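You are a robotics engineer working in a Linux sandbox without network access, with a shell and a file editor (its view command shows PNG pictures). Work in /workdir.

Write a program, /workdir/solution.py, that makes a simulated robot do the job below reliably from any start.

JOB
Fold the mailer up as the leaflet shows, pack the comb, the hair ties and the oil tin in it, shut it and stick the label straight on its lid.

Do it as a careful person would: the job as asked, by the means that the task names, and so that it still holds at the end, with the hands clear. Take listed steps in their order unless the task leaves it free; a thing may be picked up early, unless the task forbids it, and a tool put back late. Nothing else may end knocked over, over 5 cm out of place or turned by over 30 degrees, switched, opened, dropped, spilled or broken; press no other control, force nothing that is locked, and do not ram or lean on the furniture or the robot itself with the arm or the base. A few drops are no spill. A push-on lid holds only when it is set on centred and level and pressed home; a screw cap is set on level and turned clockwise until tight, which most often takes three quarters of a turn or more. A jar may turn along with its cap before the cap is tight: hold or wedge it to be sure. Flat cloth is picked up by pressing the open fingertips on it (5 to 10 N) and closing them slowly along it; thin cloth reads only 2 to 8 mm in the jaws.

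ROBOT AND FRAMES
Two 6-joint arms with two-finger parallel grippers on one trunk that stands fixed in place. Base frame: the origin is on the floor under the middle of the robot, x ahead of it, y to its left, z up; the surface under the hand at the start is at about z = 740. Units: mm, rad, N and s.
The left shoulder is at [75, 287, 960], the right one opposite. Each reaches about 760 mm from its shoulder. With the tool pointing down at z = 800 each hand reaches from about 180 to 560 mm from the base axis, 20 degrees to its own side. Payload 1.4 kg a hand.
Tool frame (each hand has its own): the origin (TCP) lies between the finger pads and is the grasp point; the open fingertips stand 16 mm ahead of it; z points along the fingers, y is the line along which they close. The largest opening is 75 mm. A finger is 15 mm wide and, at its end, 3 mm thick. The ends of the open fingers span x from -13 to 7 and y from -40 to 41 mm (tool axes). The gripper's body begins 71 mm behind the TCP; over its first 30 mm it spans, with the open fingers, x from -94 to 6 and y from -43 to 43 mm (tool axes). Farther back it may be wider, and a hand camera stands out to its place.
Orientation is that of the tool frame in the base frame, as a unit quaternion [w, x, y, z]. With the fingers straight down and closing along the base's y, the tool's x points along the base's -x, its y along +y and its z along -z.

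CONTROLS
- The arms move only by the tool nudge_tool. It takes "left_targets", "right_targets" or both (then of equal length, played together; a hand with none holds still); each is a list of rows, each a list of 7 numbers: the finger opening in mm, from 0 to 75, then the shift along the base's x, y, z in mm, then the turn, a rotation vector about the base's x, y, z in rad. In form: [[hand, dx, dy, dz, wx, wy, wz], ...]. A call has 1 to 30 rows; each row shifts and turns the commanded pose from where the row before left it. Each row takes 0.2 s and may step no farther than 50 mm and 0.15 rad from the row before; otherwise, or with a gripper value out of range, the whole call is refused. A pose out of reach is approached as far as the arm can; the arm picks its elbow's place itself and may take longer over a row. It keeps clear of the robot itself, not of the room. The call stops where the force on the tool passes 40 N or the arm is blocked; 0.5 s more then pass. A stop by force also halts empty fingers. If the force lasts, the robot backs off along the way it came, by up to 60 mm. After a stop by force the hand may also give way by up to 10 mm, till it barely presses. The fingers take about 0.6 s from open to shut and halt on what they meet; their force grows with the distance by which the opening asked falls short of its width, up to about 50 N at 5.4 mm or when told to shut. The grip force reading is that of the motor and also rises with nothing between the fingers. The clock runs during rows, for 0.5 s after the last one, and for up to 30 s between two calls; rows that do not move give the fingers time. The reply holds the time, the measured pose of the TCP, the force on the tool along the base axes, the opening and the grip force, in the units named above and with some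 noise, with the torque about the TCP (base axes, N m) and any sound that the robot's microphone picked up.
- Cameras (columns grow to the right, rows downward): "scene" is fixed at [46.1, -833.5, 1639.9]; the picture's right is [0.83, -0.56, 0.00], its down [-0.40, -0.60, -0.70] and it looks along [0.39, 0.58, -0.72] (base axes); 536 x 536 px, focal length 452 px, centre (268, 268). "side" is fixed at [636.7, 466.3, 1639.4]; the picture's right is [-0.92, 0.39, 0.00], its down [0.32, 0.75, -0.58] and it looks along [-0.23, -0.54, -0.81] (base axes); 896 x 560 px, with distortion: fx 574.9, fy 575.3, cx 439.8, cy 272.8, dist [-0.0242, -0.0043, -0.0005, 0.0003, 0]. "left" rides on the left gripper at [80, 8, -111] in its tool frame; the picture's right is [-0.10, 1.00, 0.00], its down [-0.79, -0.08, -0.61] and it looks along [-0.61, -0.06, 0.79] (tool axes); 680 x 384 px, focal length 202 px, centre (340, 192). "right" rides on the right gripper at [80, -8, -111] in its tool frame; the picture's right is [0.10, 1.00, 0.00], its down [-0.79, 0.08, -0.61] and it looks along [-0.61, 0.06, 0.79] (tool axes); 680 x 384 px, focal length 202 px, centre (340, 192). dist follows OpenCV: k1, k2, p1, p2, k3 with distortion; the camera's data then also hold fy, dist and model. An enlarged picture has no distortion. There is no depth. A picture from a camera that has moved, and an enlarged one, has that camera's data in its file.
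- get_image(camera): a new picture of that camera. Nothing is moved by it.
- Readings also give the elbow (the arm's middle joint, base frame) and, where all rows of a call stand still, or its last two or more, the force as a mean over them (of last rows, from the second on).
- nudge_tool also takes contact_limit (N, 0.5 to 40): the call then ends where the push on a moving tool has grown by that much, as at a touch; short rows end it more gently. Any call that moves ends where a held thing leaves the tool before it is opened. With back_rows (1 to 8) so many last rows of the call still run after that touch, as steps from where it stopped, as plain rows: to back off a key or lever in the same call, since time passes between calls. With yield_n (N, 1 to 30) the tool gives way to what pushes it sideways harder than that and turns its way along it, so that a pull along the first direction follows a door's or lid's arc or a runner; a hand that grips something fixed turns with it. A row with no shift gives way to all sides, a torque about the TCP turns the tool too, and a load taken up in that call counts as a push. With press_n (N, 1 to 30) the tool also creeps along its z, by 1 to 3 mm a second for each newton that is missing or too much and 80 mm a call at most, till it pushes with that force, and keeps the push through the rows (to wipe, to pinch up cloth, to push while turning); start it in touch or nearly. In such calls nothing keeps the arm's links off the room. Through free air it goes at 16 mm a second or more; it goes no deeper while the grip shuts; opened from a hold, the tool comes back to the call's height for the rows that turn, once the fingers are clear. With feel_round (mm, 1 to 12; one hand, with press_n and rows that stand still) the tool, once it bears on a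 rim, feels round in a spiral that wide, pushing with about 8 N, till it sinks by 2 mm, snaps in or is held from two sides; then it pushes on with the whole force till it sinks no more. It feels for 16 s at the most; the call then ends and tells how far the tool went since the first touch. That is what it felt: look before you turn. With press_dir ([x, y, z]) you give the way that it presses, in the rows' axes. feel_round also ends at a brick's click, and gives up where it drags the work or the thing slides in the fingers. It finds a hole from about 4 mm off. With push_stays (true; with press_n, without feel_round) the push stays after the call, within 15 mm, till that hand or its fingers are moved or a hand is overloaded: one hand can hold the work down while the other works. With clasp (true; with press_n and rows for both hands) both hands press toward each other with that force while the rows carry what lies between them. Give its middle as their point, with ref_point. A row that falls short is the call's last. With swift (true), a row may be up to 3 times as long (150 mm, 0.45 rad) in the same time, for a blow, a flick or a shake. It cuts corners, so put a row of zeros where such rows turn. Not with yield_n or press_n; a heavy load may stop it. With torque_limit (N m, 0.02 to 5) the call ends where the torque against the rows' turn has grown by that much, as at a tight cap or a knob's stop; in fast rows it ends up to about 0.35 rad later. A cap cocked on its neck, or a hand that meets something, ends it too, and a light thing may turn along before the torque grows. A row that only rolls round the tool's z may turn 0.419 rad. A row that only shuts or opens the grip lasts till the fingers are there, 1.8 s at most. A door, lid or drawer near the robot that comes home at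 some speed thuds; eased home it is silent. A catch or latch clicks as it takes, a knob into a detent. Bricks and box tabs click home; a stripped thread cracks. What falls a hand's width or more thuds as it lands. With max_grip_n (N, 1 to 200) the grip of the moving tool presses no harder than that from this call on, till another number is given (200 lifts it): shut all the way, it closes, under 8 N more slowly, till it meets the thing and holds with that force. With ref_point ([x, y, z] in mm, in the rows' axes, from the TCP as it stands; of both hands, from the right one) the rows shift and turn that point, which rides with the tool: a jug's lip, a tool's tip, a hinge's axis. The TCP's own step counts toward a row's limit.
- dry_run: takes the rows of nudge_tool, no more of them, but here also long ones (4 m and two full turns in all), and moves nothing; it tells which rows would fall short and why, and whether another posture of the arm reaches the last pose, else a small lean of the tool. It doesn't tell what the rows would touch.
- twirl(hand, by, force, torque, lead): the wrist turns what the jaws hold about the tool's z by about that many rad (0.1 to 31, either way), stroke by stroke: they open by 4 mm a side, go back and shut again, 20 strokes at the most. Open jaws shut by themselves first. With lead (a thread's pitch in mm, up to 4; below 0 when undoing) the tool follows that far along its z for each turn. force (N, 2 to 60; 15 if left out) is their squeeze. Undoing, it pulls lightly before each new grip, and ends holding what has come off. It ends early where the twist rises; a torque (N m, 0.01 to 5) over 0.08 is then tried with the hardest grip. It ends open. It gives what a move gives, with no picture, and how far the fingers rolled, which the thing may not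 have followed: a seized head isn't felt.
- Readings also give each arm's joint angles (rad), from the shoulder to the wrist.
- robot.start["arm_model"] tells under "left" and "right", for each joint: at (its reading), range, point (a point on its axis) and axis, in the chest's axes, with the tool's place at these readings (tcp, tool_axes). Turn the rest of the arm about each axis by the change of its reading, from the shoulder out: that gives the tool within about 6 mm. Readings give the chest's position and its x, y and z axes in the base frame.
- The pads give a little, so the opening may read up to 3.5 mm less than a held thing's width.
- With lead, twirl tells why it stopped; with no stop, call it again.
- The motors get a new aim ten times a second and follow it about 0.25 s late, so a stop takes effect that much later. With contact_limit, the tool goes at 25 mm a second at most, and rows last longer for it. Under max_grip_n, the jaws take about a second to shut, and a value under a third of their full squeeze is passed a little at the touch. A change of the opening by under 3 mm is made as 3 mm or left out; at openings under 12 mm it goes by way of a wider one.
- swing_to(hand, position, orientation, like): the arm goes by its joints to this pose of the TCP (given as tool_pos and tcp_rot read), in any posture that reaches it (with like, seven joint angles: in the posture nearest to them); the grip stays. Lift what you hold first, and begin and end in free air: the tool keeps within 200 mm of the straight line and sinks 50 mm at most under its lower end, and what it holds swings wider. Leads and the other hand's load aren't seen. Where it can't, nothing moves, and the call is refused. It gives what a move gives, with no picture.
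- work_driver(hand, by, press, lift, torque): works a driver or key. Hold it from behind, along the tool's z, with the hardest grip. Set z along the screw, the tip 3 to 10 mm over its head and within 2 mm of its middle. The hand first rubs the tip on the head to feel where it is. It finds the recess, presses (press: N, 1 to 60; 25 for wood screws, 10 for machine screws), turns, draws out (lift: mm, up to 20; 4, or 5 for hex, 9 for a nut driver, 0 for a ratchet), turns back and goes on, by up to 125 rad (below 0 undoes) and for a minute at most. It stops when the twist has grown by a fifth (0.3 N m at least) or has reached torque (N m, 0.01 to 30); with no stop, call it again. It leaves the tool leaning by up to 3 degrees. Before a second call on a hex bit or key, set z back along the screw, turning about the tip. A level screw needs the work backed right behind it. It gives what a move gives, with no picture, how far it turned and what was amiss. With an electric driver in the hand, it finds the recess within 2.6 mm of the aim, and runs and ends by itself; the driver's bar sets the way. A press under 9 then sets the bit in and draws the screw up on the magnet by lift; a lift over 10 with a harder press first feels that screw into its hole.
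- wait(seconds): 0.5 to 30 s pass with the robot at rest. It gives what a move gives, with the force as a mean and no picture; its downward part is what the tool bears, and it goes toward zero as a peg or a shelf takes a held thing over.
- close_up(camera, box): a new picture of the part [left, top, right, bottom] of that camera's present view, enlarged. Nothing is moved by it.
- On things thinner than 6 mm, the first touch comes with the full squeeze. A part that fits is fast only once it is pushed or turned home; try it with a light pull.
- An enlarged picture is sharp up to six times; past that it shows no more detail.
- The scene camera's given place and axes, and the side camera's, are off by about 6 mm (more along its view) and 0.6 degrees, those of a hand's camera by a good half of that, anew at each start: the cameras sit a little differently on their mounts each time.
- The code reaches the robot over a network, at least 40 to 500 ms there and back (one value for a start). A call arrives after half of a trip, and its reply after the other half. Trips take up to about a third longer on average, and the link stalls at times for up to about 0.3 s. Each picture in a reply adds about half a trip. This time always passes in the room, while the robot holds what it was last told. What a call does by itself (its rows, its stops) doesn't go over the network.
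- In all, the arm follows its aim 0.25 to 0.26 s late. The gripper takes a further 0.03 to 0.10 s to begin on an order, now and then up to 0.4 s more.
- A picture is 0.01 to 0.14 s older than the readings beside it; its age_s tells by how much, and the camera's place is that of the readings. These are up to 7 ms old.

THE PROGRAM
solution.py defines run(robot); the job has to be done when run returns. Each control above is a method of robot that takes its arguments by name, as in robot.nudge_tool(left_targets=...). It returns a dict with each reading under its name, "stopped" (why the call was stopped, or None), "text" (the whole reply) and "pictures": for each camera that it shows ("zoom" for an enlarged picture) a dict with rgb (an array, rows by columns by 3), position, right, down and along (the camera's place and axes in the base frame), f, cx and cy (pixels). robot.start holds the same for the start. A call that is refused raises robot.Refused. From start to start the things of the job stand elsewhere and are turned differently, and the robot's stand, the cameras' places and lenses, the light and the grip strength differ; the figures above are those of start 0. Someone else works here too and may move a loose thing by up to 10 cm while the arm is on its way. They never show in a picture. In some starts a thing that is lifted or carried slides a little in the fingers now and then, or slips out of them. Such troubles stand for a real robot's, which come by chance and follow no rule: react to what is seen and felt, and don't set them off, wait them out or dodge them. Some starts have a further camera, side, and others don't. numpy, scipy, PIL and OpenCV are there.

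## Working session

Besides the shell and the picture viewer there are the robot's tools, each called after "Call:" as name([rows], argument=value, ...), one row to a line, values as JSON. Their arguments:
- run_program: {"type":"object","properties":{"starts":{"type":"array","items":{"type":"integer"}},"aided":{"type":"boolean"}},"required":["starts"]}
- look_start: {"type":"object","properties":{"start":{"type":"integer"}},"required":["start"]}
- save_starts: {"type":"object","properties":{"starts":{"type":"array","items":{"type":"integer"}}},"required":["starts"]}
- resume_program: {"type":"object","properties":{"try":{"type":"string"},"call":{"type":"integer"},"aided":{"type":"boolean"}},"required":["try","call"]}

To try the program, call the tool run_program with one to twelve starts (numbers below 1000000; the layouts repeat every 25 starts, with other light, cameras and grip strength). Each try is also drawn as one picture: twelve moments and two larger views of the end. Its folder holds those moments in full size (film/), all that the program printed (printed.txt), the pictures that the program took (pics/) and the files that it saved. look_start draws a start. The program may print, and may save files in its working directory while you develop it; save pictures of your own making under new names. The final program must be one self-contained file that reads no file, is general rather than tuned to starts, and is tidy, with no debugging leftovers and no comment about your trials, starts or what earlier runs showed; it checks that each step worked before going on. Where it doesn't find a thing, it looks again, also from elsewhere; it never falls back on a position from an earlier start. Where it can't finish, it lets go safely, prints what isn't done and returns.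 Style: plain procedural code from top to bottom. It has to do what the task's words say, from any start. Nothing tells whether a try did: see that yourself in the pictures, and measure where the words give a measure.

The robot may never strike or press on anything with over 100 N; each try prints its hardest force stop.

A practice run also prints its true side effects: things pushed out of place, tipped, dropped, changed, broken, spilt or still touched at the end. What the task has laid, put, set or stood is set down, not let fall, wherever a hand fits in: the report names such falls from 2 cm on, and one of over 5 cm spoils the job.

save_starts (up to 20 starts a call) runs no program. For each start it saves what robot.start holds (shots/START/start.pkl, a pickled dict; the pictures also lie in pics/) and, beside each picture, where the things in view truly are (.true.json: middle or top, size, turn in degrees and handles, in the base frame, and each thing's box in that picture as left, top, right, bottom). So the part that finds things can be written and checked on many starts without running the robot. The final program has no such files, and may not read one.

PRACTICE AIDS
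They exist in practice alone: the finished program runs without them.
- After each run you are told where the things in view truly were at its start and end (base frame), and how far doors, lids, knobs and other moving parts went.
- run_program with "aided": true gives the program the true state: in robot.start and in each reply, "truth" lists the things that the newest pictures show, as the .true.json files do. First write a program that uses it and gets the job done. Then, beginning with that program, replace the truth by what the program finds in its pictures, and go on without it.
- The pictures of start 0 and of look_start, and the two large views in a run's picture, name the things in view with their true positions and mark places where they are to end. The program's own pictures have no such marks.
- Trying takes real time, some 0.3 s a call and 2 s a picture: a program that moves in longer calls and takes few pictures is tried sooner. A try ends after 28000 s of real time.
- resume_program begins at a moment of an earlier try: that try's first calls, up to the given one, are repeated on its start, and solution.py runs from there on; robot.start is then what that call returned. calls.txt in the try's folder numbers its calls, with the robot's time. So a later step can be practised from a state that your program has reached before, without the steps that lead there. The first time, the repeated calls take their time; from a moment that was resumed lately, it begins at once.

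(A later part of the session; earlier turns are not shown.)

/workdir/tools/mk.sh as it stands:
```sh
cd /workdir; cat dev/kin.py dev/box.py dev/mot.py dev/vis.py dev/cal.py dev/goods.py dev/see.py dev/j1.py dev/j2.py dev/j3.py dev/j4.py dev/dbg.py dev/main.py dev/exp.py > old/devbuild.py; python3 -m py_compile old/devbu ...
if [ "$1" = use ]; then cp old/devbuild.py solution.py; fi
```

```bash
cd /workdir && sh tools/mk.sh && timeout 300 python3 tools/mock.py 'clear_table,raise_front,raise_back,fold_sides,pack,fold_wings,shut,stick_label' 2 11 19 2>&1 | cut -c1-160 | head -30; python3 tools/final.py && diff old/final_094.py solution.py; grep -n "opt.json\|open(\|truth\|dbg" solution.py; wc solution.py
```

```text
layout 2
  peel:pinch label       r  j(4, 'r', 3) plat 66 arm 101 link (45, 'l', 'cam', 'outer-') block (-7, 'r', 'tip', 'label')
layout 11
  peel:pinch label       r  j(17, 'l', 4) plat 103 arm 97 link (45, 'l', 'cam', 'outer-') block (-6, 'r', 'tip', 'label')
layout 19
  peel:pinch label       r  j(17, 'l', 4) plat 66 arm 107 link (45, 'l', 'cam', 'outer-') block (-7, 'r', 'tip', 'label')
undefined set() unused {'__doc__'}
2957 lines; too long: []
1671,1672c1671,1674
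<     fine = footprint(name, F)[:, 1].min() > 385 and elbow_room(name, F) > 14 and grasp(name, F, TILTS[:1])
<     return bool(fine) and abs(F[0, 3] - GOODS[name][0]) < abs(berth(name, TILTS[0])[0, 3] - GOODS[name][0]) + 45
---
>     if footprint(name, F)[:, 1].min() < 385 or elbow_room(name, F) < 14 or not grasp(name, F, TILTS[:1]):
>         return False
>     best = berth(name, TILTS[0])
>     return best is None or abs(F[0, 3] - GOODS[name][0]) < abs(best[0, 3] - GOODS[name][0]) + 45
1676,1685c1678,1688
<     """A free place for a thing, to the left of the work."""
<     places = [station(x, y, yaw) for x in range(315, 630, 15) for y in (430, 455, 480) for yaw in (10, 35, 60)]
<     places.sort(key=lambda F: abs(F[0, 3] - GOODS[name][0]) + 2 * abs(F[1, 3] - 450) + heading(F[:3, 0]))
<     for F in places:
<         if (
<             footprint(name, F)[:, 1].min() > 395 and elbow_room(name, F) > 24 and grasp(name, F, (tilt,))
<             and grasp(name, F, TILTS[:1])
<         ):
<             return F
<     raise RuntimeError(f'there is no room to put the {name} aside')
---
>     """A free place for a thing, to the left of the work, roomy if that can be had; or None."""
>     for step, apart in ((15, 24), (5, 20)):
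>         places = [station(x, y, yaw) for x in range(315, 630, step) for y in (430, 455, 480) for yaw in (10, 35, 60)]
>         places.sort(key=lambda F: abs(F[0, 3] - GOODS[name][0]) + 2 * abs(F[1, 3] - 450) + heading(F[:3, 0]))
>         for F in places:
>             if (
>                 footprint(name, F)[:, 1].min() > 395 and elbow_room(name, F) > apart and grasp(name, F, (tilt,))
>                 and grasp(name, F, TILTS[:1])
>             ):
>                 return F
>     return None
1690c1693,1695
<     F1 = KNOWN['goods'][name] = berth(name, tilt)
---
>     F1 = berth(name, tilt)
>     insist(F1 is not None, f'there is no room to put the {name} aside')
>     KNOWN['goods'][name] = F1
1702a1708,1716
> def make_room(name):
>     """Moves the other goods to their own places, for as long as there is none for this thing."""
>     for other in GOODS:
>         if other != name and berth(name, TILTS[0]) is None and berth(other, TILTS[0]) is not None:
>             plan = take_up(other, TILTS)
>             if plan:
>                 put_aside(other, plan[1])
> 
> 
1707a1722
>         make_room(name)
2372c2387
<     """Presses on the side's top until its tabs click home."""
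---
>     """Presses the side's top home; again, farther in, if the fingertip has slid out toward its edge."""
2375,2376c2390,2391
<     def top(z, force=0):
<         return hand(F, (91, y, z), about_x(18) @ lean(180, 35), toward(-70), push=(0, 0, -force))
---
>     def top(z, force=0, x=91):
>         return hand(F, (x, y, z), about_x(18) @ lean(180, 35), toward(-70), push=(-0.15 * force, 0, -force))
2379,2382c2394,2402
<     move(8, 2, **{h: top(76)})
<     move(3, 2, **{h: [top(70, 1), top(68, 17)]})
<     hold(2)
<     move(8, 1, **{h: [top(70), top(110)]})
---
>     for x in (91, 88, 86):
>         move(8, 2, **{h: top(76, 0, x)})
>         move(3, 2, **{h: [top(70, 1, x), top(68, 18, x)]})
>         hold(2)
>         slid = placed(np.linalg.inv(F) @ here(h), TIP)[0] > 92.5
>         move(8, 0, **{h: top(70, 0, x)})
>         if not slid:
>             break
>     move(8, 1, **{h: top(110)})
  2966  15542 113869 solution.py
```

```bash
cd /workdir && grep -o "^def [a-z_0-9A-Z]*" solution.py | sort | uniq -d; python3 -c "import ast;ast.parse(open('solution.py').read())" && cp solution.py old/final_096.py && mkdir -p old/dev_096 && cp dev/*.py old/dev_096/
```

```text
(no output)
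```

Call:
run_program(starts=[802,809,813,814,815,816,817,818,819,820,821,822])

```text
start 802: the program ran to its end; ended at 1436 s after 890 calls; force stops 2, the hardest at 40 N; side effects: none; picture: runs/096_start802/film.png
truly, at the start (base frame, mm): mailer middle [301.0, -119.0, 741.0], turned -90.0 degrees; comb middle [474.0, 107.0, 748.0], turned 161.0 degrees; mailer inside top [305.0, -119.0, 743.0], turned -90.0 degrees; hair ties middle [429.0, 211.0, 748.0], turned 128.0 degrees; oil tin middle [624.0, 78.0, 749.0], turned 109.0 degrees; label middle [447.0, -387.0, 815.0], turned -57.0 degrees; mailer right outer wall middle [302.0, -250.0, 741.0], turned to -0.0 degrees (shut 90.0, open 0.0); mailer right back ear middle [392.0, -240.0, 741.0], turned to 0.0 degrees (shut 90.0, open 0.0); mailer back wall middle [393.0, -118.0, 741.0], turned to -0.0 degrees (shut 90.0, open 0.0); mailer right wall top middle [303.0, -286.0, 741.0], turned to 0.0 degrees (shut 90.0, open 0.0); mailer right inner wall middle [303.0, -321.0, 741.0], turned to 0.0 degrees (shut 90.0, open 0.0); mailer right front ear middle [212.0, -241.0, 741.0], turned to -0.0 degrees (shut 90.0, open 0.0); mailer right lid wing middle [484.0, -229.0, 741.0], turned to 0.0 degrees (shut 90.0, open 0.0); mailer front wall middle [210.0, -120.0, 741.0], turned to 0.0 degrees (shut 90.0, open 0.0); mailer lid middle [483.0, -118.0, 741.0], turned to -0.0 degrees (shut 90.0, open 0.0); label feeder middle [483.0, -363.0, 777.0], turned -57.0 degrees
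truly, at the end (base frame, mm): mailer middle [375.0, -26.0, 741.0], turned -56.0 degrees; comb middle [400.0, 2.0, 751.0], turned 124.0 degrees; mailer inside top [378.0, -23.0, 743.0], turned -56.0 degrees; hair ties middle [379.0, -57.0, 751.0], turned 124.0 degrees; oil tin middle [341.0, -2.0, 752.0], turned 61.0 degrees; label middle [385.0, -44.0, 806.0], turned -57.0 degrees; mailer right front ear middle [401.0, -123.0, 773.0], turned to 89.5 degrees (shut 90.0, open 0.0); label feeder middle [483.0, -363.0, 777.0], turned -57.0 degrees; mailer right wall top middle [429.0, -104.0, 806.0], turned to 93.9 degrees (shut 90.0, open 0.0); mailer front wall middle [326.0, -59.0, 774.0], turned to 89.3 degrees (shut 90.0, open 0.0); mailer tuck flap middle [328.0, -58.0, 773.0], turned to 88.3 degrees (shut 90.0, open 0.0); mailer right outer wall middle [431.0, -107.0, 774.0], turned to 89.6 degrees (shut 90.0, open 0.0); mailer right lid wing middle [424.0, -96.0, 780.0], turned to 94.1 degrees (shut 90.0, open 0.0); mailer right inner wall middle [426.0, -101.0, 774.0], turned to 85.4 degrees (shut 90.0, open 0.0); mailer left wall top middle [321.0, 53.0, 806.0], turned to 92.6 degrees (shut 90.0, open 0.0); mailer lid middle [375.0, -25.0, 804.0], turned to 91.3 degrees (shut 90.0, open 0.0)
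truly, parts that move: mailer right outer wall turns from 90 (shut) to 0 (open) degrees: -0 at the start, -0 to 90.4 on the way, 89.6 at the end; mailer right back ear turns from 90 (shut) to 0 (open) degrees: 0 at the start, -29.2 to 148.9 on the way, 89.5 at the end; mailer back wall turns from 90 (shut) to 0 (open) degrees: -0 at the start, -0.1 to 148.4 on the way, 91 at the end; mailer right wall top turns from 90 (shut) to 0 (open) degrees: 0 at the start, -0.2 to 99.4 on the way, 93.9 at the end; mailer right inner wall turns from 90 (shut) to 0 (open) degrees: 0 at the start, 0 to 112.1 on the way, 85.4 at the end; mailer right front ear turns from 90 (shut) to 0 (open) degrees: -0 at the start, -29.6 to 152.2 on the way, 89.5 at the end; mailer right lid wing turns from 90 (shut) to 0 (open) degrees: 0 at the start, 0 to 158.9 on the way, 94.1 at the end; mailer front wall turns from 90 (shut) to 0 (open) degrees: 0 at the start, 0 to 148.8 on the way, 89.3 at the end

start 809: the program ran to its end; ended at 1787 s after 1043 calls; force stops 0; side effects: none; picture: runs/096_start809/film.png
truly, at the start (base frame, mm): mailer middle [404.0, -16.0, 741.0], turned 54.0 degrees; comb middle [534.0, 286.0, 748.0], turned 29.0 degrees; mailer inside top [401.0, -14.0, 743.0], turned 54.0 degrees; hair ties middle [685.0, 111.0, 748.0], turned -109.0 degrees; oil tin middle [349.0, 300.0, 749.0], turned -69.0 degrees; label middle [373.0, -297.0, 815.0], turned -101.0 degrees; mailer right lid wing middle [324.0, 181.0, 741.0], turned to 0.0 degrees (shut 90.0, open 0.0); mailer right back ear middle [404.0, 135.0, 741.0], turned to 0.0 degrees (shut 90.0, open 0.0); mailer lid middle [258.0, 92.0, 741.0], turned to -0.0 degrees (shut 90.0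, open 0.0); mailer back wall middle [331.0, 38.0, 741.0], turned to -0.0 degrees (shut 90.0, open 0.0); mailer left outer wall middle [326.0, -121.0, 741.0], turned to -0.0 degrees (shut 90.0, open 0.0); mailer left wall top middle [305.0, -150.0, 741.0], turned to 0.0 degrees (shut 90.0, open 0.0); mailer right outer wall middle [482.0, 89.0, 741.0], turned to -0.0 degrees (shut 90.0, open 0.0); mailer left inner wall middle [284.0, -179.0, 741.0], turned to 0.0 degrees (shut 90.0, open 0.0); mailer left back ear middle [260.0, -60.0, 741.0], turned to 0.0 degrees (shut 90.0, open 0.0); mailer right wall top middle [503.0, 118.0, 741.0], turned to 0.0 degrees (shut 90.0, open 0.0)
truly, at the end (base frame, mm): mailer middle [393.0, -36.0, 741.0], turned -57.0 degrees; comb middle [422.0, -12.0, 751.0], turned -57.0 degrees; mailer inside top [397.0, -34.0, 743.0], turned -57.0 degrees; hair ties middle [398.0, -69.0, 751.0], turned -56.0 degrees; oil tin middle [356.0, -6.0, 752.0], turned -140.0 degrees; label middle [398.0, -48.0, 806.0], turned -58.0 degrees; label feeder middle [415.0, -306.0, 777.0], turned -101.0 degrees; mailer right front ear middle [417.0, -134.0, 773.0], turned to 89.5 degrees (shut 90.0, open 0.0); mailer right wall top middle [445.0, -116.0, 806.0], turned to 94.1 degrees (shut 90.0, open 0.0); mailer front wall middle [343.0, -68.0, 774.0], turned to 89.4 degrees (shut 90.0, open 0.0); mailer tuck flap middle [346.0, -67.0, 773.0], turned to 88.3 degrees (shut 90.0, open 0.0); mailer right outer wall middle [447.0, -119.0, 774.0], turned to 89.6 degrees (shut 90.0, open 0.0); mailer right lid wing middle [440.0, -107.0, 780.0], turned to 94.7 degrees (shut 90.0, open 0.0); mailer right inner wall middle [443.0, -113.0, 774.0], turned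 to 85.2 degrees (shut 90.0, open 0.0); mailer left wall top middle [342.0, 44.0, 806.0], turned to 92.2 degrees (shut 90.0, open 0.0); mailer left back ear middle [369.0, 61.0, 772.0], turned to 89.5 degrees (shut 90.0, open 0.0)
truly, parts that move: mailer right lid wing turns from 90 (shut) to 0 (open) degrees: 0 at the start, 0 to 159.6 on the way, 94.7 at the end; mailer right back ear turns from 90 (shut) to 0 (open) degrees: 0 at the start, -23.5 to 147.1 on the way, 89.5 at the end; mailer lid turns from 90 (shut) to 0 (open) degrees: -0 at the start, -4.4 to 91.4 on the way, 91.3 at the end; mailer back wall turns from 90 (shut) to 0 (open) degrees: -0 at the start, -0.1 to 146.1 on the way, 91 at the end; mailer left outer wall turns from 90 (shut) to 0 (open) degrees: -0 at the start, -0 to 90.4 on the way, 89.6 at the end; mailer left wall top turns from 90 (shut) to 0 (open) degrees: 0 at the start, 0 to 99.8 on the way, 92.2 at the end; mailer right outer wall turns from 90 (shut) to 0 (open) degrees: -0 at the start, -0 to 90.4 on the way, 89.6 at the end; mailer left inner wall turns from 90 (shut) to 0 (open) degrees: 0 at the start, 0 to 103.9 on the way, 87.2 at the end

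start 813: the program ran to its end; ended at 1545 s after 888 calls; force stops 2, the hardest at 40 N; side effects: none; picture: runs/096_start813/film.png
truly, at the start (base frame, mm): mailer middle [308.0, 137.0, 741.0], turned -122.0 degrees; comb middle [667.0, 275.0, 748.0], turned -27.0 degrees; mailer inside top [311.0, 135.0, 743.0], turned -122.0 degrees; hair ties middle [625.0, 391.0, 748.0], turned 176.0 degrees; oil tin middle [351.0, 429.0, 749.0], turned -60.0 degrees; label middle [506.0, -213.0, 815.0], turned -126.0 degrees; mailer right outer wall middle [237.0, 26.0, 741.0], turned to -0.0 degrees (shut 90.0, open 0.0); mailer right wall top middle [218.0, -4.0, 741.0], turned to 0.0 degrees (shut 90.0, open 0.0); mailer right back ear middle [319.0, -14.0, 741.0], turned to 0.0 degrees (shut 90.0, open 0.0); mailer right inner wall middle [199.0, -34.0, 741.0], turned to 0.0 degrees (shut 90.0, open 0.0); mailer right front ear middle [166.0, 83.0, 741.0], turned to -0.0 degrees (shut 90.0, open 0.0); mailer back wall middle [385.0, 88.0, 741.0], turned to -0.0 degrees (shut 90.0, open 0.0); mailer right lid wing middle [401.0, -55.0, 741.0], turned to 0.0 degrees (shut 90.0, open 0.0); mailer left front ear middle [297.0, 288.0, 741.0], turned to -0.0 degrees (shut 90.0, open 0.0); mailer front wall middle [231.0, 186.0, 741.0], turned to 0.0 degrees (shut 90.0, open 0.0); mailer left outer wall middle [378.0, 247.0, 741.0], turned to -0.0 degrees (shut 90.0, open 0.0)
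truly, at the end (base frame, mm): mailer middle [380.0, -38.0, 741.0], turned -55.0 degrees; comb middle [411.0, -18.0, 751.0], turned -55.0 degrees; mailer inside top [383.0, -36.0, 743.0], turned -55.0 degrees; hair ties middle [385.0, -71.0, 751.0], turned 125.0 degrees; oil tin middle [341.0, -12.0, 752.0], turned -150.0 degrees; label middle [389.0, -54.0, 806.0], turned -56.0 degrees; mailer right front ear middle [408.0, -135.0, 773.0], turned to 89.5 degrees (shut 90.0, open 0.0); mailer right wall top middle [435.0, -116.0, 806.0], turned to 93.9 degrees (shut 90.0, open 0.0); mailer front wall middle [331.0, -72.0, 774.0], turned to 89.4 degrees (shut 90.0, open 0.0); mailer tuck flap middle [334.0, -70.0, 773.0], turned to 88.3 degrees (shut 90.0, open 0.0); mailer right outer wall middle [437.0, -119.0, 774.0], turned to 89.6 degrees (shut 90.0, open 0.0); mailer right lid wing middle [430.0, -107.0, 780.0], turned to 95.0 degrees (shut 90.0, open 0.0); mailer right inner wall middle [433.0, -113.0, 774.0], turned to 85.4 degrees (shut 90.0, open 0.0); mailer left wall top middle [326.0, 40.0, 806.0], turned to 92.1 degrees (shut 90.0, open 0.0); mailer lid middle [380.0, -38.0, 804.0], turned to 91.3 degrees (shut 90.0, open 0.0); mailer left back ear middle [352.0, 59.0, 772.0], turned to 89.5 degrees (shut 90.0, open 0.0)
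truly, parts that move: mailer right outer wall turns from 90 (shut) to 0 (open) degrees: -0 at the start, -0 to 90.4 on the way, 89.6 at the end; mailer right wall top turns from 90 (shut) to 0 (open) degrees: 0 at the start, -0.1 to 99.3 on the way, 93.9 at the end; mailer right back ear turns from 90 (shut) to 0 (open) degrees: 0 at the start, -28.5 to 147.2 on the way, 89.5 at the end; mailer right inner wall turns from 90 (shut) to 0 (open) degrees: 0 at the start, 0 to 105.5 on the way, 85.4 at the end; mailer right front ear turns from 90 (shut) to 0 (open) degrees: -0 at the start, -34 to 148.3 on the way, 89.5 at the end; mailer back wall turns from 90 (shut) to 0 (open) degrees: -0 at the start, -0.4 to 148.3 on the way, 91 at the end; mailer right lid wing turns from 90 (shut) to 0 (open) degrees: 0 at the start, 0 to 160.5 on the way, 95 at the end; mailer left front ear turns from 90 (shut) to 0 (open) degrees: -0 at the start, -34 to 151.8 on the way, 89.5 at the end

start 814: the program ran to its end; ended at 1820 s after 879 calls; force stops 0; side effects: none; picture: runs/096_start814/film.png
truly, at the start (base frame, mm): mailer middle [306.0, -66.0, 741.0], turned -80.0 degrees; comb middle [593.0, 216.0, 748.0], turned 172.0 degrees; mailer inside top [310.0, -65.0, 743.0], turned -80.0 degrees; hair ties middle [472.0, 206.0, 748.0], turned 88.0 degrees; oil tin middle [342.0, 245.0, 749.0], turned -24.0 degrees; label middle [482.0, -284.0, 815.0], turned -115.0 degrees; mailer right outer wall middle [329.0, -195.0, 741.0], turned to -0.0 degrees (shut 90.0, open 0.0); mailer front wall middle [216.0, -81.0, 741.0], turned to 0.0 degrees (shut 90.0, open 0.0); mailer right front ear middle [238.0, -201.0, 741.0], turned to -0.0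 degrees (shut 90.0, open 0.0); mailer back wall middle [397.0, -50.0, 741.0], turned to -0.0 degrees (shut 90.0, open 0.0); mailer right wall top middle [335.0, -230.0, 741.0], turned to 0.0 degrees (shut 90.0, open 0.0); mailer right back ear middle [416.0, -170.0, 741.0], turned to 0.0 degrees (shut 90.0, open 0.0); mailer right inner wall middle [341.0, -265.0, 741.0], turned to 0.0 degrees (shut 90.0, open 0.0); mailer left outer wall middle [284.0, 63.0, 741.0], turned to -0.0 degrees (shut 90.0, open 0.0); mailer left front ear middle [197.0, 38.0, 741.0], turned to -0.0 degrees (shut 90.0, open 0.0); mailer lid middle [485.0, -35.0, 741.0], turned to -0.0 degrees (shut 90.0, open 0.0)
truly, at the end (base frame, mm): mailer middle [380.0, -37.0, 741.0], turned -56.0 degrees; comb middle [412.0, -19.0, 751.0], turned 123.0 degrees; mailer inside top [384.0, -34.0, 743.0], turned -56.0 degrees; hair ties middle [381.0, -72.0, 751.0], turned 123.0 degrees; oil tin middle [342.0, -9.0, 752.0], turned -98.0 degrees; label middle [390.0, -56.0, 806.0], turned -57.0 degrees; mailer right front ear middle [406.0, -134.0, 773.0], turned to 89.5 degrees (shut 90.0, open 0.0); mailer right wall top middle [433.0, -116.0, 806.0], turned to 94.4 degrees (shut 90.0, open 0.0); mailer front wall middle [331.0, -70.0, 774.0], turned to 89.2 degrees (shut 90.0, open 0.0); mailer tuck flap middle [333.0, -68.0, 773.0], turned to 88.5 degrees (shut 90.0, open 0.0); mailer right lid wing middle [428.0, -107.0, 780.0], turned to 95.1 degrees (shut 90.0, open 0.0); mailer right outer wall middle [435.0, -119.0, 774.0], turned to 89.6 degrees (shut 90.0, open 0.0); mailer right inner wall middle [431.0, -113.0, 774.0], turned to 84.9 degrees (shut 90.0, open 0.0); label feeder middle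 [521.0, -302.0, 777.0], turned -115.0 degrees; mailer left wall top middle [328.0, 43.0, 806.0], turned to 92.9 degrees (shut 90.0, open 0.0); mailer lid middle [381.0, -37.0, 804.0], turned to 91.2 degrees (shut 90.0, open 0.0)
truly, parts that move: mailer right outer wall turns from 90 (shut) to 0 (open) degrees: -0 at the start, -0.1 to 90.4 on the way, 89.6 at the end; mailer front wall turns from 90 (shut) to 0 (open) degrees: 0 at the start, 0 to 149.2 on the way, 89.2 at the end; mailer right front ear turns from 90 (shut) to 0 (open) degrees: -0 at the start, -31.3 to 149.2 on the way, 89.5 at the end; mailer back wall turns from 90 (shut) to 0 (open) degrees: -0 at the start, -0.1 to 148 on the way, 91.1 at the end; mailer right wall top turns from 90 (shut) to 0 (open) degrees: 0 at the start, 0 to 99.7 on the way, 94.4 at the end; mailer right back ear turns from 90 (shut) to 0 (open) degrees: 0 at the start, -27.8 to 148.6 on the way, 89.5 at the end; mailer right inner wall turns from 90 (shut) to 0 (open) degrees: 0 at the start, 0 to 111.2 on the way, 84.9 at the end; mailer left outer wall turns from 90 (shut) to 0 (open) degrees: -0 at the start, -0 to 90.4 on the way, 89.6 at the end

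start 815: the program ran to its end; ended at 1511 s after 927 calls; force stops 1, the hardest at 40 N; side effects: none; picture: runs/096_start815/film.png
truly, at the start (base frame, mm): mailer middle [361.0, -56.0, 741.0], turned -88.0 degrees; comb middle [603.0, 293.0, 748.0], turned -20.0 degrees; mailer inside top [365.0, -56.0, 743.0], turned -88.0 degrees; hair ties middle [307.0, 278.0, 748.0], turned 171.0 degrees; oil tin middle [532.0, 446.0, 749.0], turned 32.0 degrees; label middle [603.0, -332.0, 815.0], turned -82.0 degrees; mailer front wall middle [270.0, -59.0, 741.0], turned to 0.0 degrees (shut 90.0, open 0.0); mailer left front ear middle [268.0, 62.0, 741.0], turned to -0.0 degrees (shut 90.0, open 0.0); mailer left inner wall middle [355.0, 146.0, 741.0], turned to 0.0 degrees (shut 90.0, open 0.0); mailer left wall top middle [356.0, 111.0, 741.0], turned to 0.0 degrees (shut 90.0, open 0.0); mailer right front ear middle [275.0, -180.0, 741.0], turned to -0.0 degrees (shut 90.0, open 0.0); mailer left outer wall middle [358.0, 75.0, 741.0], turned to -0.0 degrees (shut 90.0, open 0.0); mailer right outer wall middle [365.0, -187.0, 741.0], turned to -0.0 degrees (shut 90.0, open 0.0); mailer back wall middle [453.0, -54.0, 741.0], turned to -0.0 degrees (shut 90.0, open 0.0); mailer left back ear middle [448.0, 68.0, 741.0], turned to 0.0 degrees (shut 90.0, open 0.0); mailer right wall top middle [366.0, -223.0, 741.0], turned to 0.0 degrees (shut 90.0, open 0.0)
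truly, at the end (base frame, mm): mailer middle [378.0, -38.0, 741.0], turned -56.0 degrees; comb middle [403.0, -9.0, 751.0], turned -56.0 degrees; mailer inside top [381.0, -35.0, 743.0], turned -56.0 degrees; hair ties middle [381.0, -72.0, 751.0], turned 124.0 degrees; oil tin middle [339.0, -9.0, 752.0], turned -54.0 degrees; label middle [385.0, -56.0, 806.0], turned -57.0 degrees; mailer right front ear middle [405.0, -135.0, 773.0], turned to 89.5 degrees (shut 90.0, open 0.0); mailer right wall top middle [432.0, -116.0, 806.0], turned to 94.4 degrees (shut 90.0, open 0.0); mailer front wall middle [329.0, -71.0, 774.0], turned to 89.3 degrees (shut 90.0, open 0.0); mailer tuck flap middle [332.0, -69.0, 773.0], turned to 88.4 degrees (shut 90.0, open 0.0); mailer right lid wing middle [427.0, -107.0, 780.0], turned to 94.2 degrees (shut 90.0, open 0.0); mailer right outer wall middle [434.0, -119.0, 774.0], turned to 89.6 degrees (shut 90.0, open 0.0); mailer right inner wall middle [430.0, -113.0, 774.0], turned to 85.0 degrees (shut 90.0, open 0.0); mailer left wall top middle [324.0, 41.0, 806.0], turned to 92.1 degrees (shut 90.0, open 0.0); mailer lid middle [378.0, -37.0, 804.0], turned to 91.2 degrees (shut 90.0, open 0.0); mailer left back ear middle [351.0, 59.0, 772.0], turned to 89.5 degrees (shut 90.0, open 0.0)
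truly, parts that move: mailer front wall turns from 90 (shut) to 0 (open) degrees: 0 at the start, 0 to 148.9 on the way, 89.3 at the end; mailer left front ear turns from 90 (shut) to 0 (open) degrees: -0 at the start, -29.7 to 152.6 on the way, 89.5 at the end; mailer left inner wall turns from 90 (shut) to 0 (open) degrees: 0 at the start, -0.1 to 111.3 on the way, 87.2 at the end; mailer left wall top turns from 90 (shut) to 0 (open) degrees: 0 at the start, -0.1 to 99.4 on the way, 92.1 at the end; mailer right front ear turns from 90 (shut) to 0 (open) degrees: -0 at the start, -29.7 to 151.9 on the way, 89.5 at the end; mailer left outer wall turns from 90 (shut) to 0 (open) degrees: -0 at the start, -0 to 90.4 on the way, 89.6 at the end; mailer right outer wall turns from 90 (shut) to 0 (open) degrees: -0 at the start, -0 to 90.4 on the way, 89.6 at the end; mailer back wall turns from 90 (shut) to 0 (open) degrees: -0 at the start, -0.2 to 147.9 on the way, 91.1 at the end

start 816: the program ran to its end; ended at 1702 s after 856 calls; force stops 0; side effects: none; picture: runs/096_start816/film.png
truly, at the start (base frame, mm): mailer middle [338.0, -102.0, 741.0], turned -83.0 degrees; comb middle [498.0, 144.0, 748.0], turned -156.0 degrees; mailer inside top [342.0, -102.0, 743.0], turned -83.0 degrees; hair ties middle [356.0, 193.0, 748.0], turned 5.0 degrees; oil tin middle [628.0, 67.0, 749.0], turned 13.0 degrees; label middle [379.0, -437.0, 815.0], turned -67.0 degrees; mailer left inner wall middle [312.0, 98.0, 741.0], turned to 0.0 degrees (shut 90.0, open 0.0); mailer left wall top middle [317.0, 63.0, 741.0], turned to 0.0 degrees (shut 90.0, open 0.0); mailer left outer wall middle [321.0, 28.0, 741.0], turned to -0.0 degrees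 (shut 90.0, open 0.0); mailer left back ear middle [412.0, 29.0, 741.0], turned to 0.0 degrees (shut 90.0, open 0.0); mailer front wall middle [247.0, -114.0, 741.0], turned to 0.0 degrees (shut 90.0, open 0.0); mailer left front ear middle [233.0, 6.0, 741.0], turned to -0.0 degrees (shut 90.0, open 0.0); mailer right front ear middle [264.0, -234.0, 741.0], turned to -0.0 degrees (shut 90.0, open 0.0); mailer right outer wall middle [354.0, -232.0, 741.0], turned to -0.0 degrees (shut 90.0, open 0.0); mailer back wall middle [429.0, -91.0, 741.0], turned to -0.0 degrees (shut 90.0, open 0.0); mailer right wall top middle [359.0, -268.0, 741.0], turned to 0.0 degrees (shut 90.0, open 0.0)
truly, at the end (base frame, mm): mailer middle [394.0, -42.0, 741.0], turned -57.0 degrees; comb middle [418.0, -11.0, 751.0], turned 123.0 degrees; mailer inside top [397.0, -40.0, 743.0], turned -57.0 degrees; hair ties middle [396.0, -74.0, 751.0], turned -57.0 degrees; oil tin middle [358.0, -15.0, 752.0], turned -33.0 degrees; label middle [401.0, -61.0, 806.0], turned -57.0 degrees; label feeder middle [419.0, -420.0, 777.0], turned -67.0 degrees; mailer right front ear middle [418.0, -140.0, 773.0], turned to 89.5 degrees (shut 90.0, open 0.0); mailer right wall top middle [445.0, -122.0, 806.0], turned to 93.8 degrees (shut 90.0, open 0.0); mailer front wall middle [344.0, -74.0, 774.0], turned to 89.2 degrees (shut 90.0, open 0.0); mailer tuck flap middle [347.0, -73.0, 773.0], turned to 88.5 degrees (shut 90.0, open 0.0); mailer right outer wall middle [447.0, -125.0, 774.0], turned to 89.6 degrees (shut 90.0, open 0.0); mailer right lid wing middle [441.0, -113.0, 780.0], turned to 94.2 degrees (shut 90.0, open 0.0); mailer right inner wall middle [443.0, -119.0, 774.0],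 turned to 85.6 degrees (shut 90.0, open 0.0); mailer left wall top middle [342.0, 38.0, 807.0], turned to 82.8 degrees (shut 90.0, open 0.0); mailer lid middle [394.0, -42.0, 804.0], turned to 91.1 degrees (shut 90.0, open 0.0)
truly, parts that move: mailer left inner wall turns from 90 (shut) to 0 (open) degrees: 0 at the start, 0 to 111.3 on the way, 96.5 at the end; mailer left wall top turns from 90 (shut) to 0 (open) degrees: 0 at the start, 0 to 98.9 on the way, 82.8 at the end; mailer left outer wall turns from 90 (shut) to 0 (open) degrees: -0 at the start, -0 to 90.4 on the way, 89.6 at the end; mailer left back ear turns from 90 (shut) to 0 (open) degrees: 0 at the start, -27.8 to 149.1 on the way, 89.5 at the end; mailer front wall turns from 90 (shut) to 0 (open) degrees: 0 at the start, 0 to 148.6 on the way, 89.2 at the end; mailer left front ear turns from 90 (shut) to 0 (open) degrees: -0 at the start, -28.6 to 151.4 on the way, 89.5 at the end; mailer right front ear turns from 90 (shut) to 0 (open) degrees: -0 at the start, -28.6 to 149.7 on the way, 89.5 at the end; mailer right outer wall turns from 90 (shut) to 0 (open) degrees: -0 at the start, -0 to 90.4 on the way, 89.6 at the end

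start 817: the program ran to its end; ended at 1569 s after 881 calls; force stops 1, the hardest at 40 N; side effects: none; picture: runs/096_start817/film.png
truly, at the start (base frame, mm): mailer middle [250.0, -3.0, 741.0], turned -86.0 degrees; comb middle [478.0, 421.0, 748.0], turned 42.0 degrees; mailer inside top [254.0, -3.0, 743.0], turned -86.0 degrees; hair ties middle [452.0, 268.0, 748.0], turned -3.0 degrees; oil tin middle [627.0, 221.0, 749.0], turned -142.0 degrees; label middle [502.0, -308.0, 815.0], turned -88.0 degrees; mailer left inner wall middle [236.0, 199.0, 741.0], turned to 0.0 degrees (shut 90.0, open 0.0); mailer left wall top middle [239.0, 164.0, 741.0], turned to 0.0 degrees (shut 90.0, open 0.0); mailer left back ear middle [332.0, 124.0, 741.0], turned to 0.0 degrees (shut 90.0, open 0.0); mailer left outer wall middle [241.0, 128.0, 741.0], turned to -0.0 degrees (shut 90.0, open 0.0); mailer back wall middle [341.0, 3.0, 741.0], turned to -0.0 degrees (shut 90.0, open 0.0); mailer right outer wall middle [259.0, -134.0, 741.0], turned to -0.0 degrees (shut 90.0, open 0.0); mailer right back ear middle [348.0, -118.0, 741.0], turned to 0.0 degrees (shut 90.0, open 0.0); mailer front wall middle [159.0, -9.0, 741.0], turned to 0.0 degrees (shut 90.0, open 0.0); mailer left lid wing middle [424.0, 120.0, 741.0], turned to 0.0 degrees (shut 90.0, open 0.0); mailer right wall top middle [261.0, -169.0, 741.0], turned to 0.0 degrees (shut 90.0, open 0.0)
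truly, at the end (base frame, mm): mailer middle [396.0, -34.0, 741.0], turned -55.0 degrees; comb middle [426.0, -14.0, 751.0], turned -55.0 degrees; mailer inside top [399.0, -32.0, 743.0], turned -55.0 degrees; hair ties middle [398.0, -66.0, 751.0], turned -55.0 degrees; oil tin middle [356.0, -8.0, 752.0], turned 159.0 degrees; label middle [406.0, -51.0, 806.0], turned -56.0 degrees; mailer right front ear middle [424.0, -131.0, 773.0], turned to 89.5 degrees (shut 90.0, open 0.0); mailer right wall top middle [451.0, -112.0, 806.0], turned to 94.6 degrees (shut 90.0, open 0.0); mailer front wall middle [348.0, -69.0, 774.0], turned to 89.3 degrees (shut 90.0, open 0.0); mailer tuck flap middle [350.0, -67.0, 773.0], turned to 88.4 degrees (shut 90.0, open 0.0); mailer right lid wing middle [446.0, -104.0, 780.0], turned to 94.0 degrees (shut 90.0, open 0.0); mailer right outer wall middle [453.0, -115.0, 774.0], turned to 89.6 degrees (shut 90.0, open 0.0); mailer right inner wall middle [449.0, -109.0, 774.0], turned to 84.7 degrees (shut 90.0, open 0.0); label feeder middle [545.0, -306.0, 777.0], turned -88.0 degrees; mailer lid middle [396.0, -34.0, 804.0], turned to 91.2 degrees (shut 90.0, open 0.0); mailer left wall top middle [341.0, 43.0, 806.0], turned to 92.0 degrees (shut 90.0, open 0.0)
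truly, parts that move: mailer left inner wall turns from 90 (shut) to 0 (open) degrees: 0 at the start, 0 to 112.1 on the way, 87.3 at the end; mailer left wall top turns from 90 (shut) to 0 (open) degrees: 0 at the start, 0 to 99.8 on the way, 92 at the end; mailer left back ear turns from 90 (shut) to 0 (open) degrees: 0 at the start, -28.3 to 144.8 on the way, 89.5 at the end; mailer left outer wall turns from 90 (shut) to 0 (open) degrees: -0 at the start, -0 to 90.4 on the way, 89.6 at the end; mailer back wall turns from 90 (shut) to 0 (open) degrees: -0 at the start, -0.1 to 148.2 on the way, 91.1 at the end; mailer right outer wall turns from 90 (shut) to 0 (open) degrees: -0 at the start, -0.1 to 90.4 on the way, 89.6 at the end; mailer right back ear turns from 90 (shut) to 0 (open) degrees: 0 at the start, -28.3 to 147.3 on the way, 89.5 at the end; mailer front wall turns from 90 (shut) to 0 (open) degrees: 0 at the start, 0 to 149.8 on the way, 89.3 at the end

start 818: the program ran to its end; ended at 1614 s after 861 calls; force stops 0; side effects: none; picture: runs/096_start818/film.png
truly, at the start (base frame, mm): mailer middle [262.0, -7.0, 741.0], turned -96.0 degrees; comb middle [428.0, 242.0, 748.0], turned 99.0 degrees; mailer inside top [266.0, -8.0, 743.0], turned -96.0 degrees; hair ties middle [537.0, 376.0, 748.0], turned 158.0 degrees; oil tin middle [629.0, 63.0, 749.0], turned 169.0 degrees; label middle [468.0, -241.0, 815.0], turned -98.0 degrees; mailer left inner wall middle [282.0, 194.0, 741.0], turned to 0.0 degrees (shut 90.0, open 0.0); mailer left wall top middle [279.0, 159.0, 741.0], turned to 0.0 degrees (shut 90.0, open 0.0); mailer left outer wall middle [275.0, 123.0, 741.0], turned to -0.0 degrees (shut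 90.0, open 0.0); mailer left back ear middle [364.0, 104.0, 741.0], turned to 0.0 degrees (shut 90.0, open 0.0); mailer left front ear middle [184.0, 123.0, 741.0], turned to -0.0 degrees (shut 90.0, open 0.0); mailer left lid wing middle [454.0, 84.0, 741.0], turned to 0.0 degrees (shut 90.0, open 0.0); label feeder middle [510.0, -247.0, 777.0], turned -98.0 degrees; mailer back wall middle [353.0, -17.0, 741.0], turned to -0.0 degrees (shut 90.0, open 0.0); mailer front wall middle [171.0, 2.0, 741.0], turned to -0.0 degrees (shut 90.0, open 0.0); mailer lid middle [442.0, -26.0, 741.0], turned to -0.0 degrees (shut 90.0, open 0.0)
truly, at the end (base frame, mm): mailer middle [395.0, -26.0, 741.0], turned -55.0 degrees; comb middle [422.0, -3.0, 751.0], turned 125.0 degrees; mailer inside top [399.0, -24.0, 743.0], turned -55.0 degrees; hair ties middle [398.0, -58.0, 751.0], turned 125.0 degrees; oil tin middle [356.0, 0.0, 752.0], turned 122.0 degrees; label middle [404.0, -44.0, 806.0], turned -55.0 degrees; mailer right front ear middle [423.0, -123.0, 773.0], turned to 89.5 degrees (shut 90.0, open 0.0); label feeder middle [510.0, -247.0, 777.0], turned -98.0 degrees; mailer right wall top middle [450.0, -104.0, 806.0], turned to 93.1 degrees (shut 90.0, open 0.0); mailer front wall middle [347.0, -60.0, 774.0], turned to 89.2 degrees (shut 90.0, open 0.0); mailer tuck flap middle [349.0, -59.0, 773.0], turned to 88.5 degrees (shut 90.0, open 0.0); mailer right lid wing middle [445.0, -95.0, 780.0], turned to 93.7 degrees (shut 90.0, open 0.0); mailer right outer wall middle [452.0, -106.0, 774.0], turned to 89.6 degrees (shut 90.0, open 0.0); mailer right inner wall middle [448.0, -101.0, 774.0], turned to 86.2 degrees (shut 90.0, open 0.0); mailer left wall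 top middle [340.0, 52.0, 806.0], turned to 91.8 degrees (shut 90.0, open 0.0); mailer left back ear middle [366.0, 70.0, 772.0], turned to 89.5 degrees (shut 90.0, open 0.0)
truly, parts that move: mailer left inner wall turns from 90 (shut) to 0 (open) degrees: 0 at the start, 0 to 111.1 on the way, 87.5 at the end; mailer left wall top turns from 90 (shut) to 0 (open) degrees: 0 at the start, 0 to 99.7 on the way, 91.8 at the end; mailer left outer wall turns from 90 (shut) to 0 (open) degrees: -0 at the start, -0 to 90.4 on the way, 89.6 at the end; mailer left back ear turns from 90 (shut) to 0 (open) degrees: 0 at the start, -26.9 to 144.4 on the way, 89.5 at the end; mailer left front ear turns from 90 (shut) to 0 (open) degrees: -0 at the start, -30 to 153.4 on the way, 89.5 at the end; mailer left lid wing turns from 90 (shut) to 0 (open) degrees: 0 at the start, -0.6 to 157.9 on the way, 93.5 at the end; mailer back wall turns from 90 (shut) to 0 (open) degrees: -0 at the start, -0.3 to 147.2 on the way, 91.1 at the end; mailer front wall turns from 90 (shut) to 0 (open) degrees: -0 at the start, -0 to 148.9 on the way, 89.2 at the end

start 819: the program ran to its end; ended at 1589 s after 900 calls; force stops 1, the hardest at 40 N; side effects: none; picture: runs/096_start819/film.png
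truly, at the start (base frame, mm): mailer middle [327.0, -105.0, 741.0], turned -90.0 degrees; comb middle [544.0, 324.0, 748.0], turned -63.0 degrees; mailer inside top [331.0, -105.0, 743.0], turned -90.0 degrees; hair ties middle [359.0, 296.0, 748.0], turned 179.0 degrees; oil tin middle [495.0, 170.0, 749.0], turned -13.0 degrees; label middle [491.0, -329.0, 815.0], turned -103.0 degrees; mailer front wall middle [236.0, -106.0, 741.0], turned to 0.0 degrees (shut 90.0, open 0.0); mailer right outer wall middle [328.0, -236.0, 741.0], turned to -0.0 degrees (shut 90.0, open 0.0); mailer right front ear middle [238.0, -227.0, 741.0], turned to -0.0 degrees (shut 90.0, open 0.0); mailer back wall middle [419.0, -105.0, 741.0], turned to -0.0 degrees (shut 90.0, open 0.0); mailer right wall top middle [328.0, -272.0, 741.0], turned to 0.0 degrees (shut 90.0, open 0.0); mailer right back ear middle [418.0, -226.0, 741.0], turned to 0.0 degrees (shut 90.0, open 0.0); mailer right inner wall middle [328.0, -307.0, 741.0], turned to 0.0 degrees (shut 90.0, open 0.0); mailer left front ear middle [237.0, 15.0, 741.0], turned to -0.0 degrees (shut 90.0, open 0.0); mailer left outer wall middle [327.0, 26.0, 741.0], turned to -0.0 degrees (shut 90.0, open 0.0); mailer left back ear middle [417.0, 16.0, 741.0], turned to 0.0 degrees (shut 90.0, open 0.0)
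truly, at the end (base frame, mm): mailer middle [391.0, -37.0, 741.0], turned -56.0 degrees; comb middle [413.0, -6.0, 751.0], turned -57.0 degrees; mailer inside top [394.0, -35.0, 743.0], turned -56.0 degrees; hair ties middle [391.0, -69.0, 751.0], turned 124.0 degrees; oil tin middle [353.0, -12.0, 752.0], turned -68.0 degrees; label middle [403.0, -56.0, 806.0], turned -56.0 degrees; mailer right front ear middle [417.0, -134.0, 773.0], turned to 89.5 degrees (shut 90.0, open 0.0); mailer right wall top middle [444.0, -116.0, 806.0], turned to 93.7 degrees (shut 90.0, open 0.0); mailer front wall middle [342.0, -70.0, 774.0], turned to 89.3 degrees (shut 90.0, open 0.0); mailer tuck flap middle [344.0, -68.0, 773.0], turned to 88.4 degrees (shut 90.0, open 0.0); mailer right lid wing middle [440.0, -108.0, 780.0], turned to 93.3 degrees (shut 90.0, open 0.0); mailer right outer wall middle [446.0, -119.0, 774.0], turned to 89.6 degrees (shut 90.0, open 0.0); mailer right inner wall middle [442.0, -113.0, 774.0], turned to 85.7 degrees (shut 90.0, open 0.0); label feeder middle [533.0, -339.0, 777.0], turned -103.0 degrees; mailer left wall top middle [338.0, 42.0, 806.0], turned to 92.1 degrees (shut 90.0, open 0.0); mailer lid middle [391.0, -37.0, 804.0], turned to 91.3 degrees (shut 90.0, open 0.0)
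truly, parts that move: mailer front wall turns from 90 (shut) to 0 (open) degrees: 0 at the start, 0 to 149 on the way, 89.3 at the end; mailer right outer wall turns from 90 (shut) to 0 (open) degrees: -0 at the start, -0 to 90.4 on the way, 89.6 at the end; mailer right front ear turns from 90 (shut) to 0 (open) degrees: -0 at the start, -30.2 to 152.7 on the way, 89.5 at the end; mailer back wall turns from 90 (shut) to 0 (open) degrees: -0 at the start, -0.1 to 144.8 on the way, 91 at the end; mailer right wall top turns from 90 (shut) to 0 (open) degrees: 0 at the start, -0.4 to 98.7 on the way, 93.7 at the end; mailer right back ear turns from 90 (shut) to 0 (open) degrees: 0 at the start, -20 to 146.8 on the way, 89.5 at the end; mailer right inner wall turns from 90 (shut) to 0 (open) degrees: 0 at the start, 0 to 109.9 on the way, 85.7 at the end; mailer left front ear turns from 90 (shut) to 0 (open) degrees: -0 at the start, -30.2 to 151.2 on the way, 89.5 at the end

start 820: the program ran to its end; ended at 1413 s after 882 calls; force stops 0; side effects: none; picture: runs/096_start820/film.png
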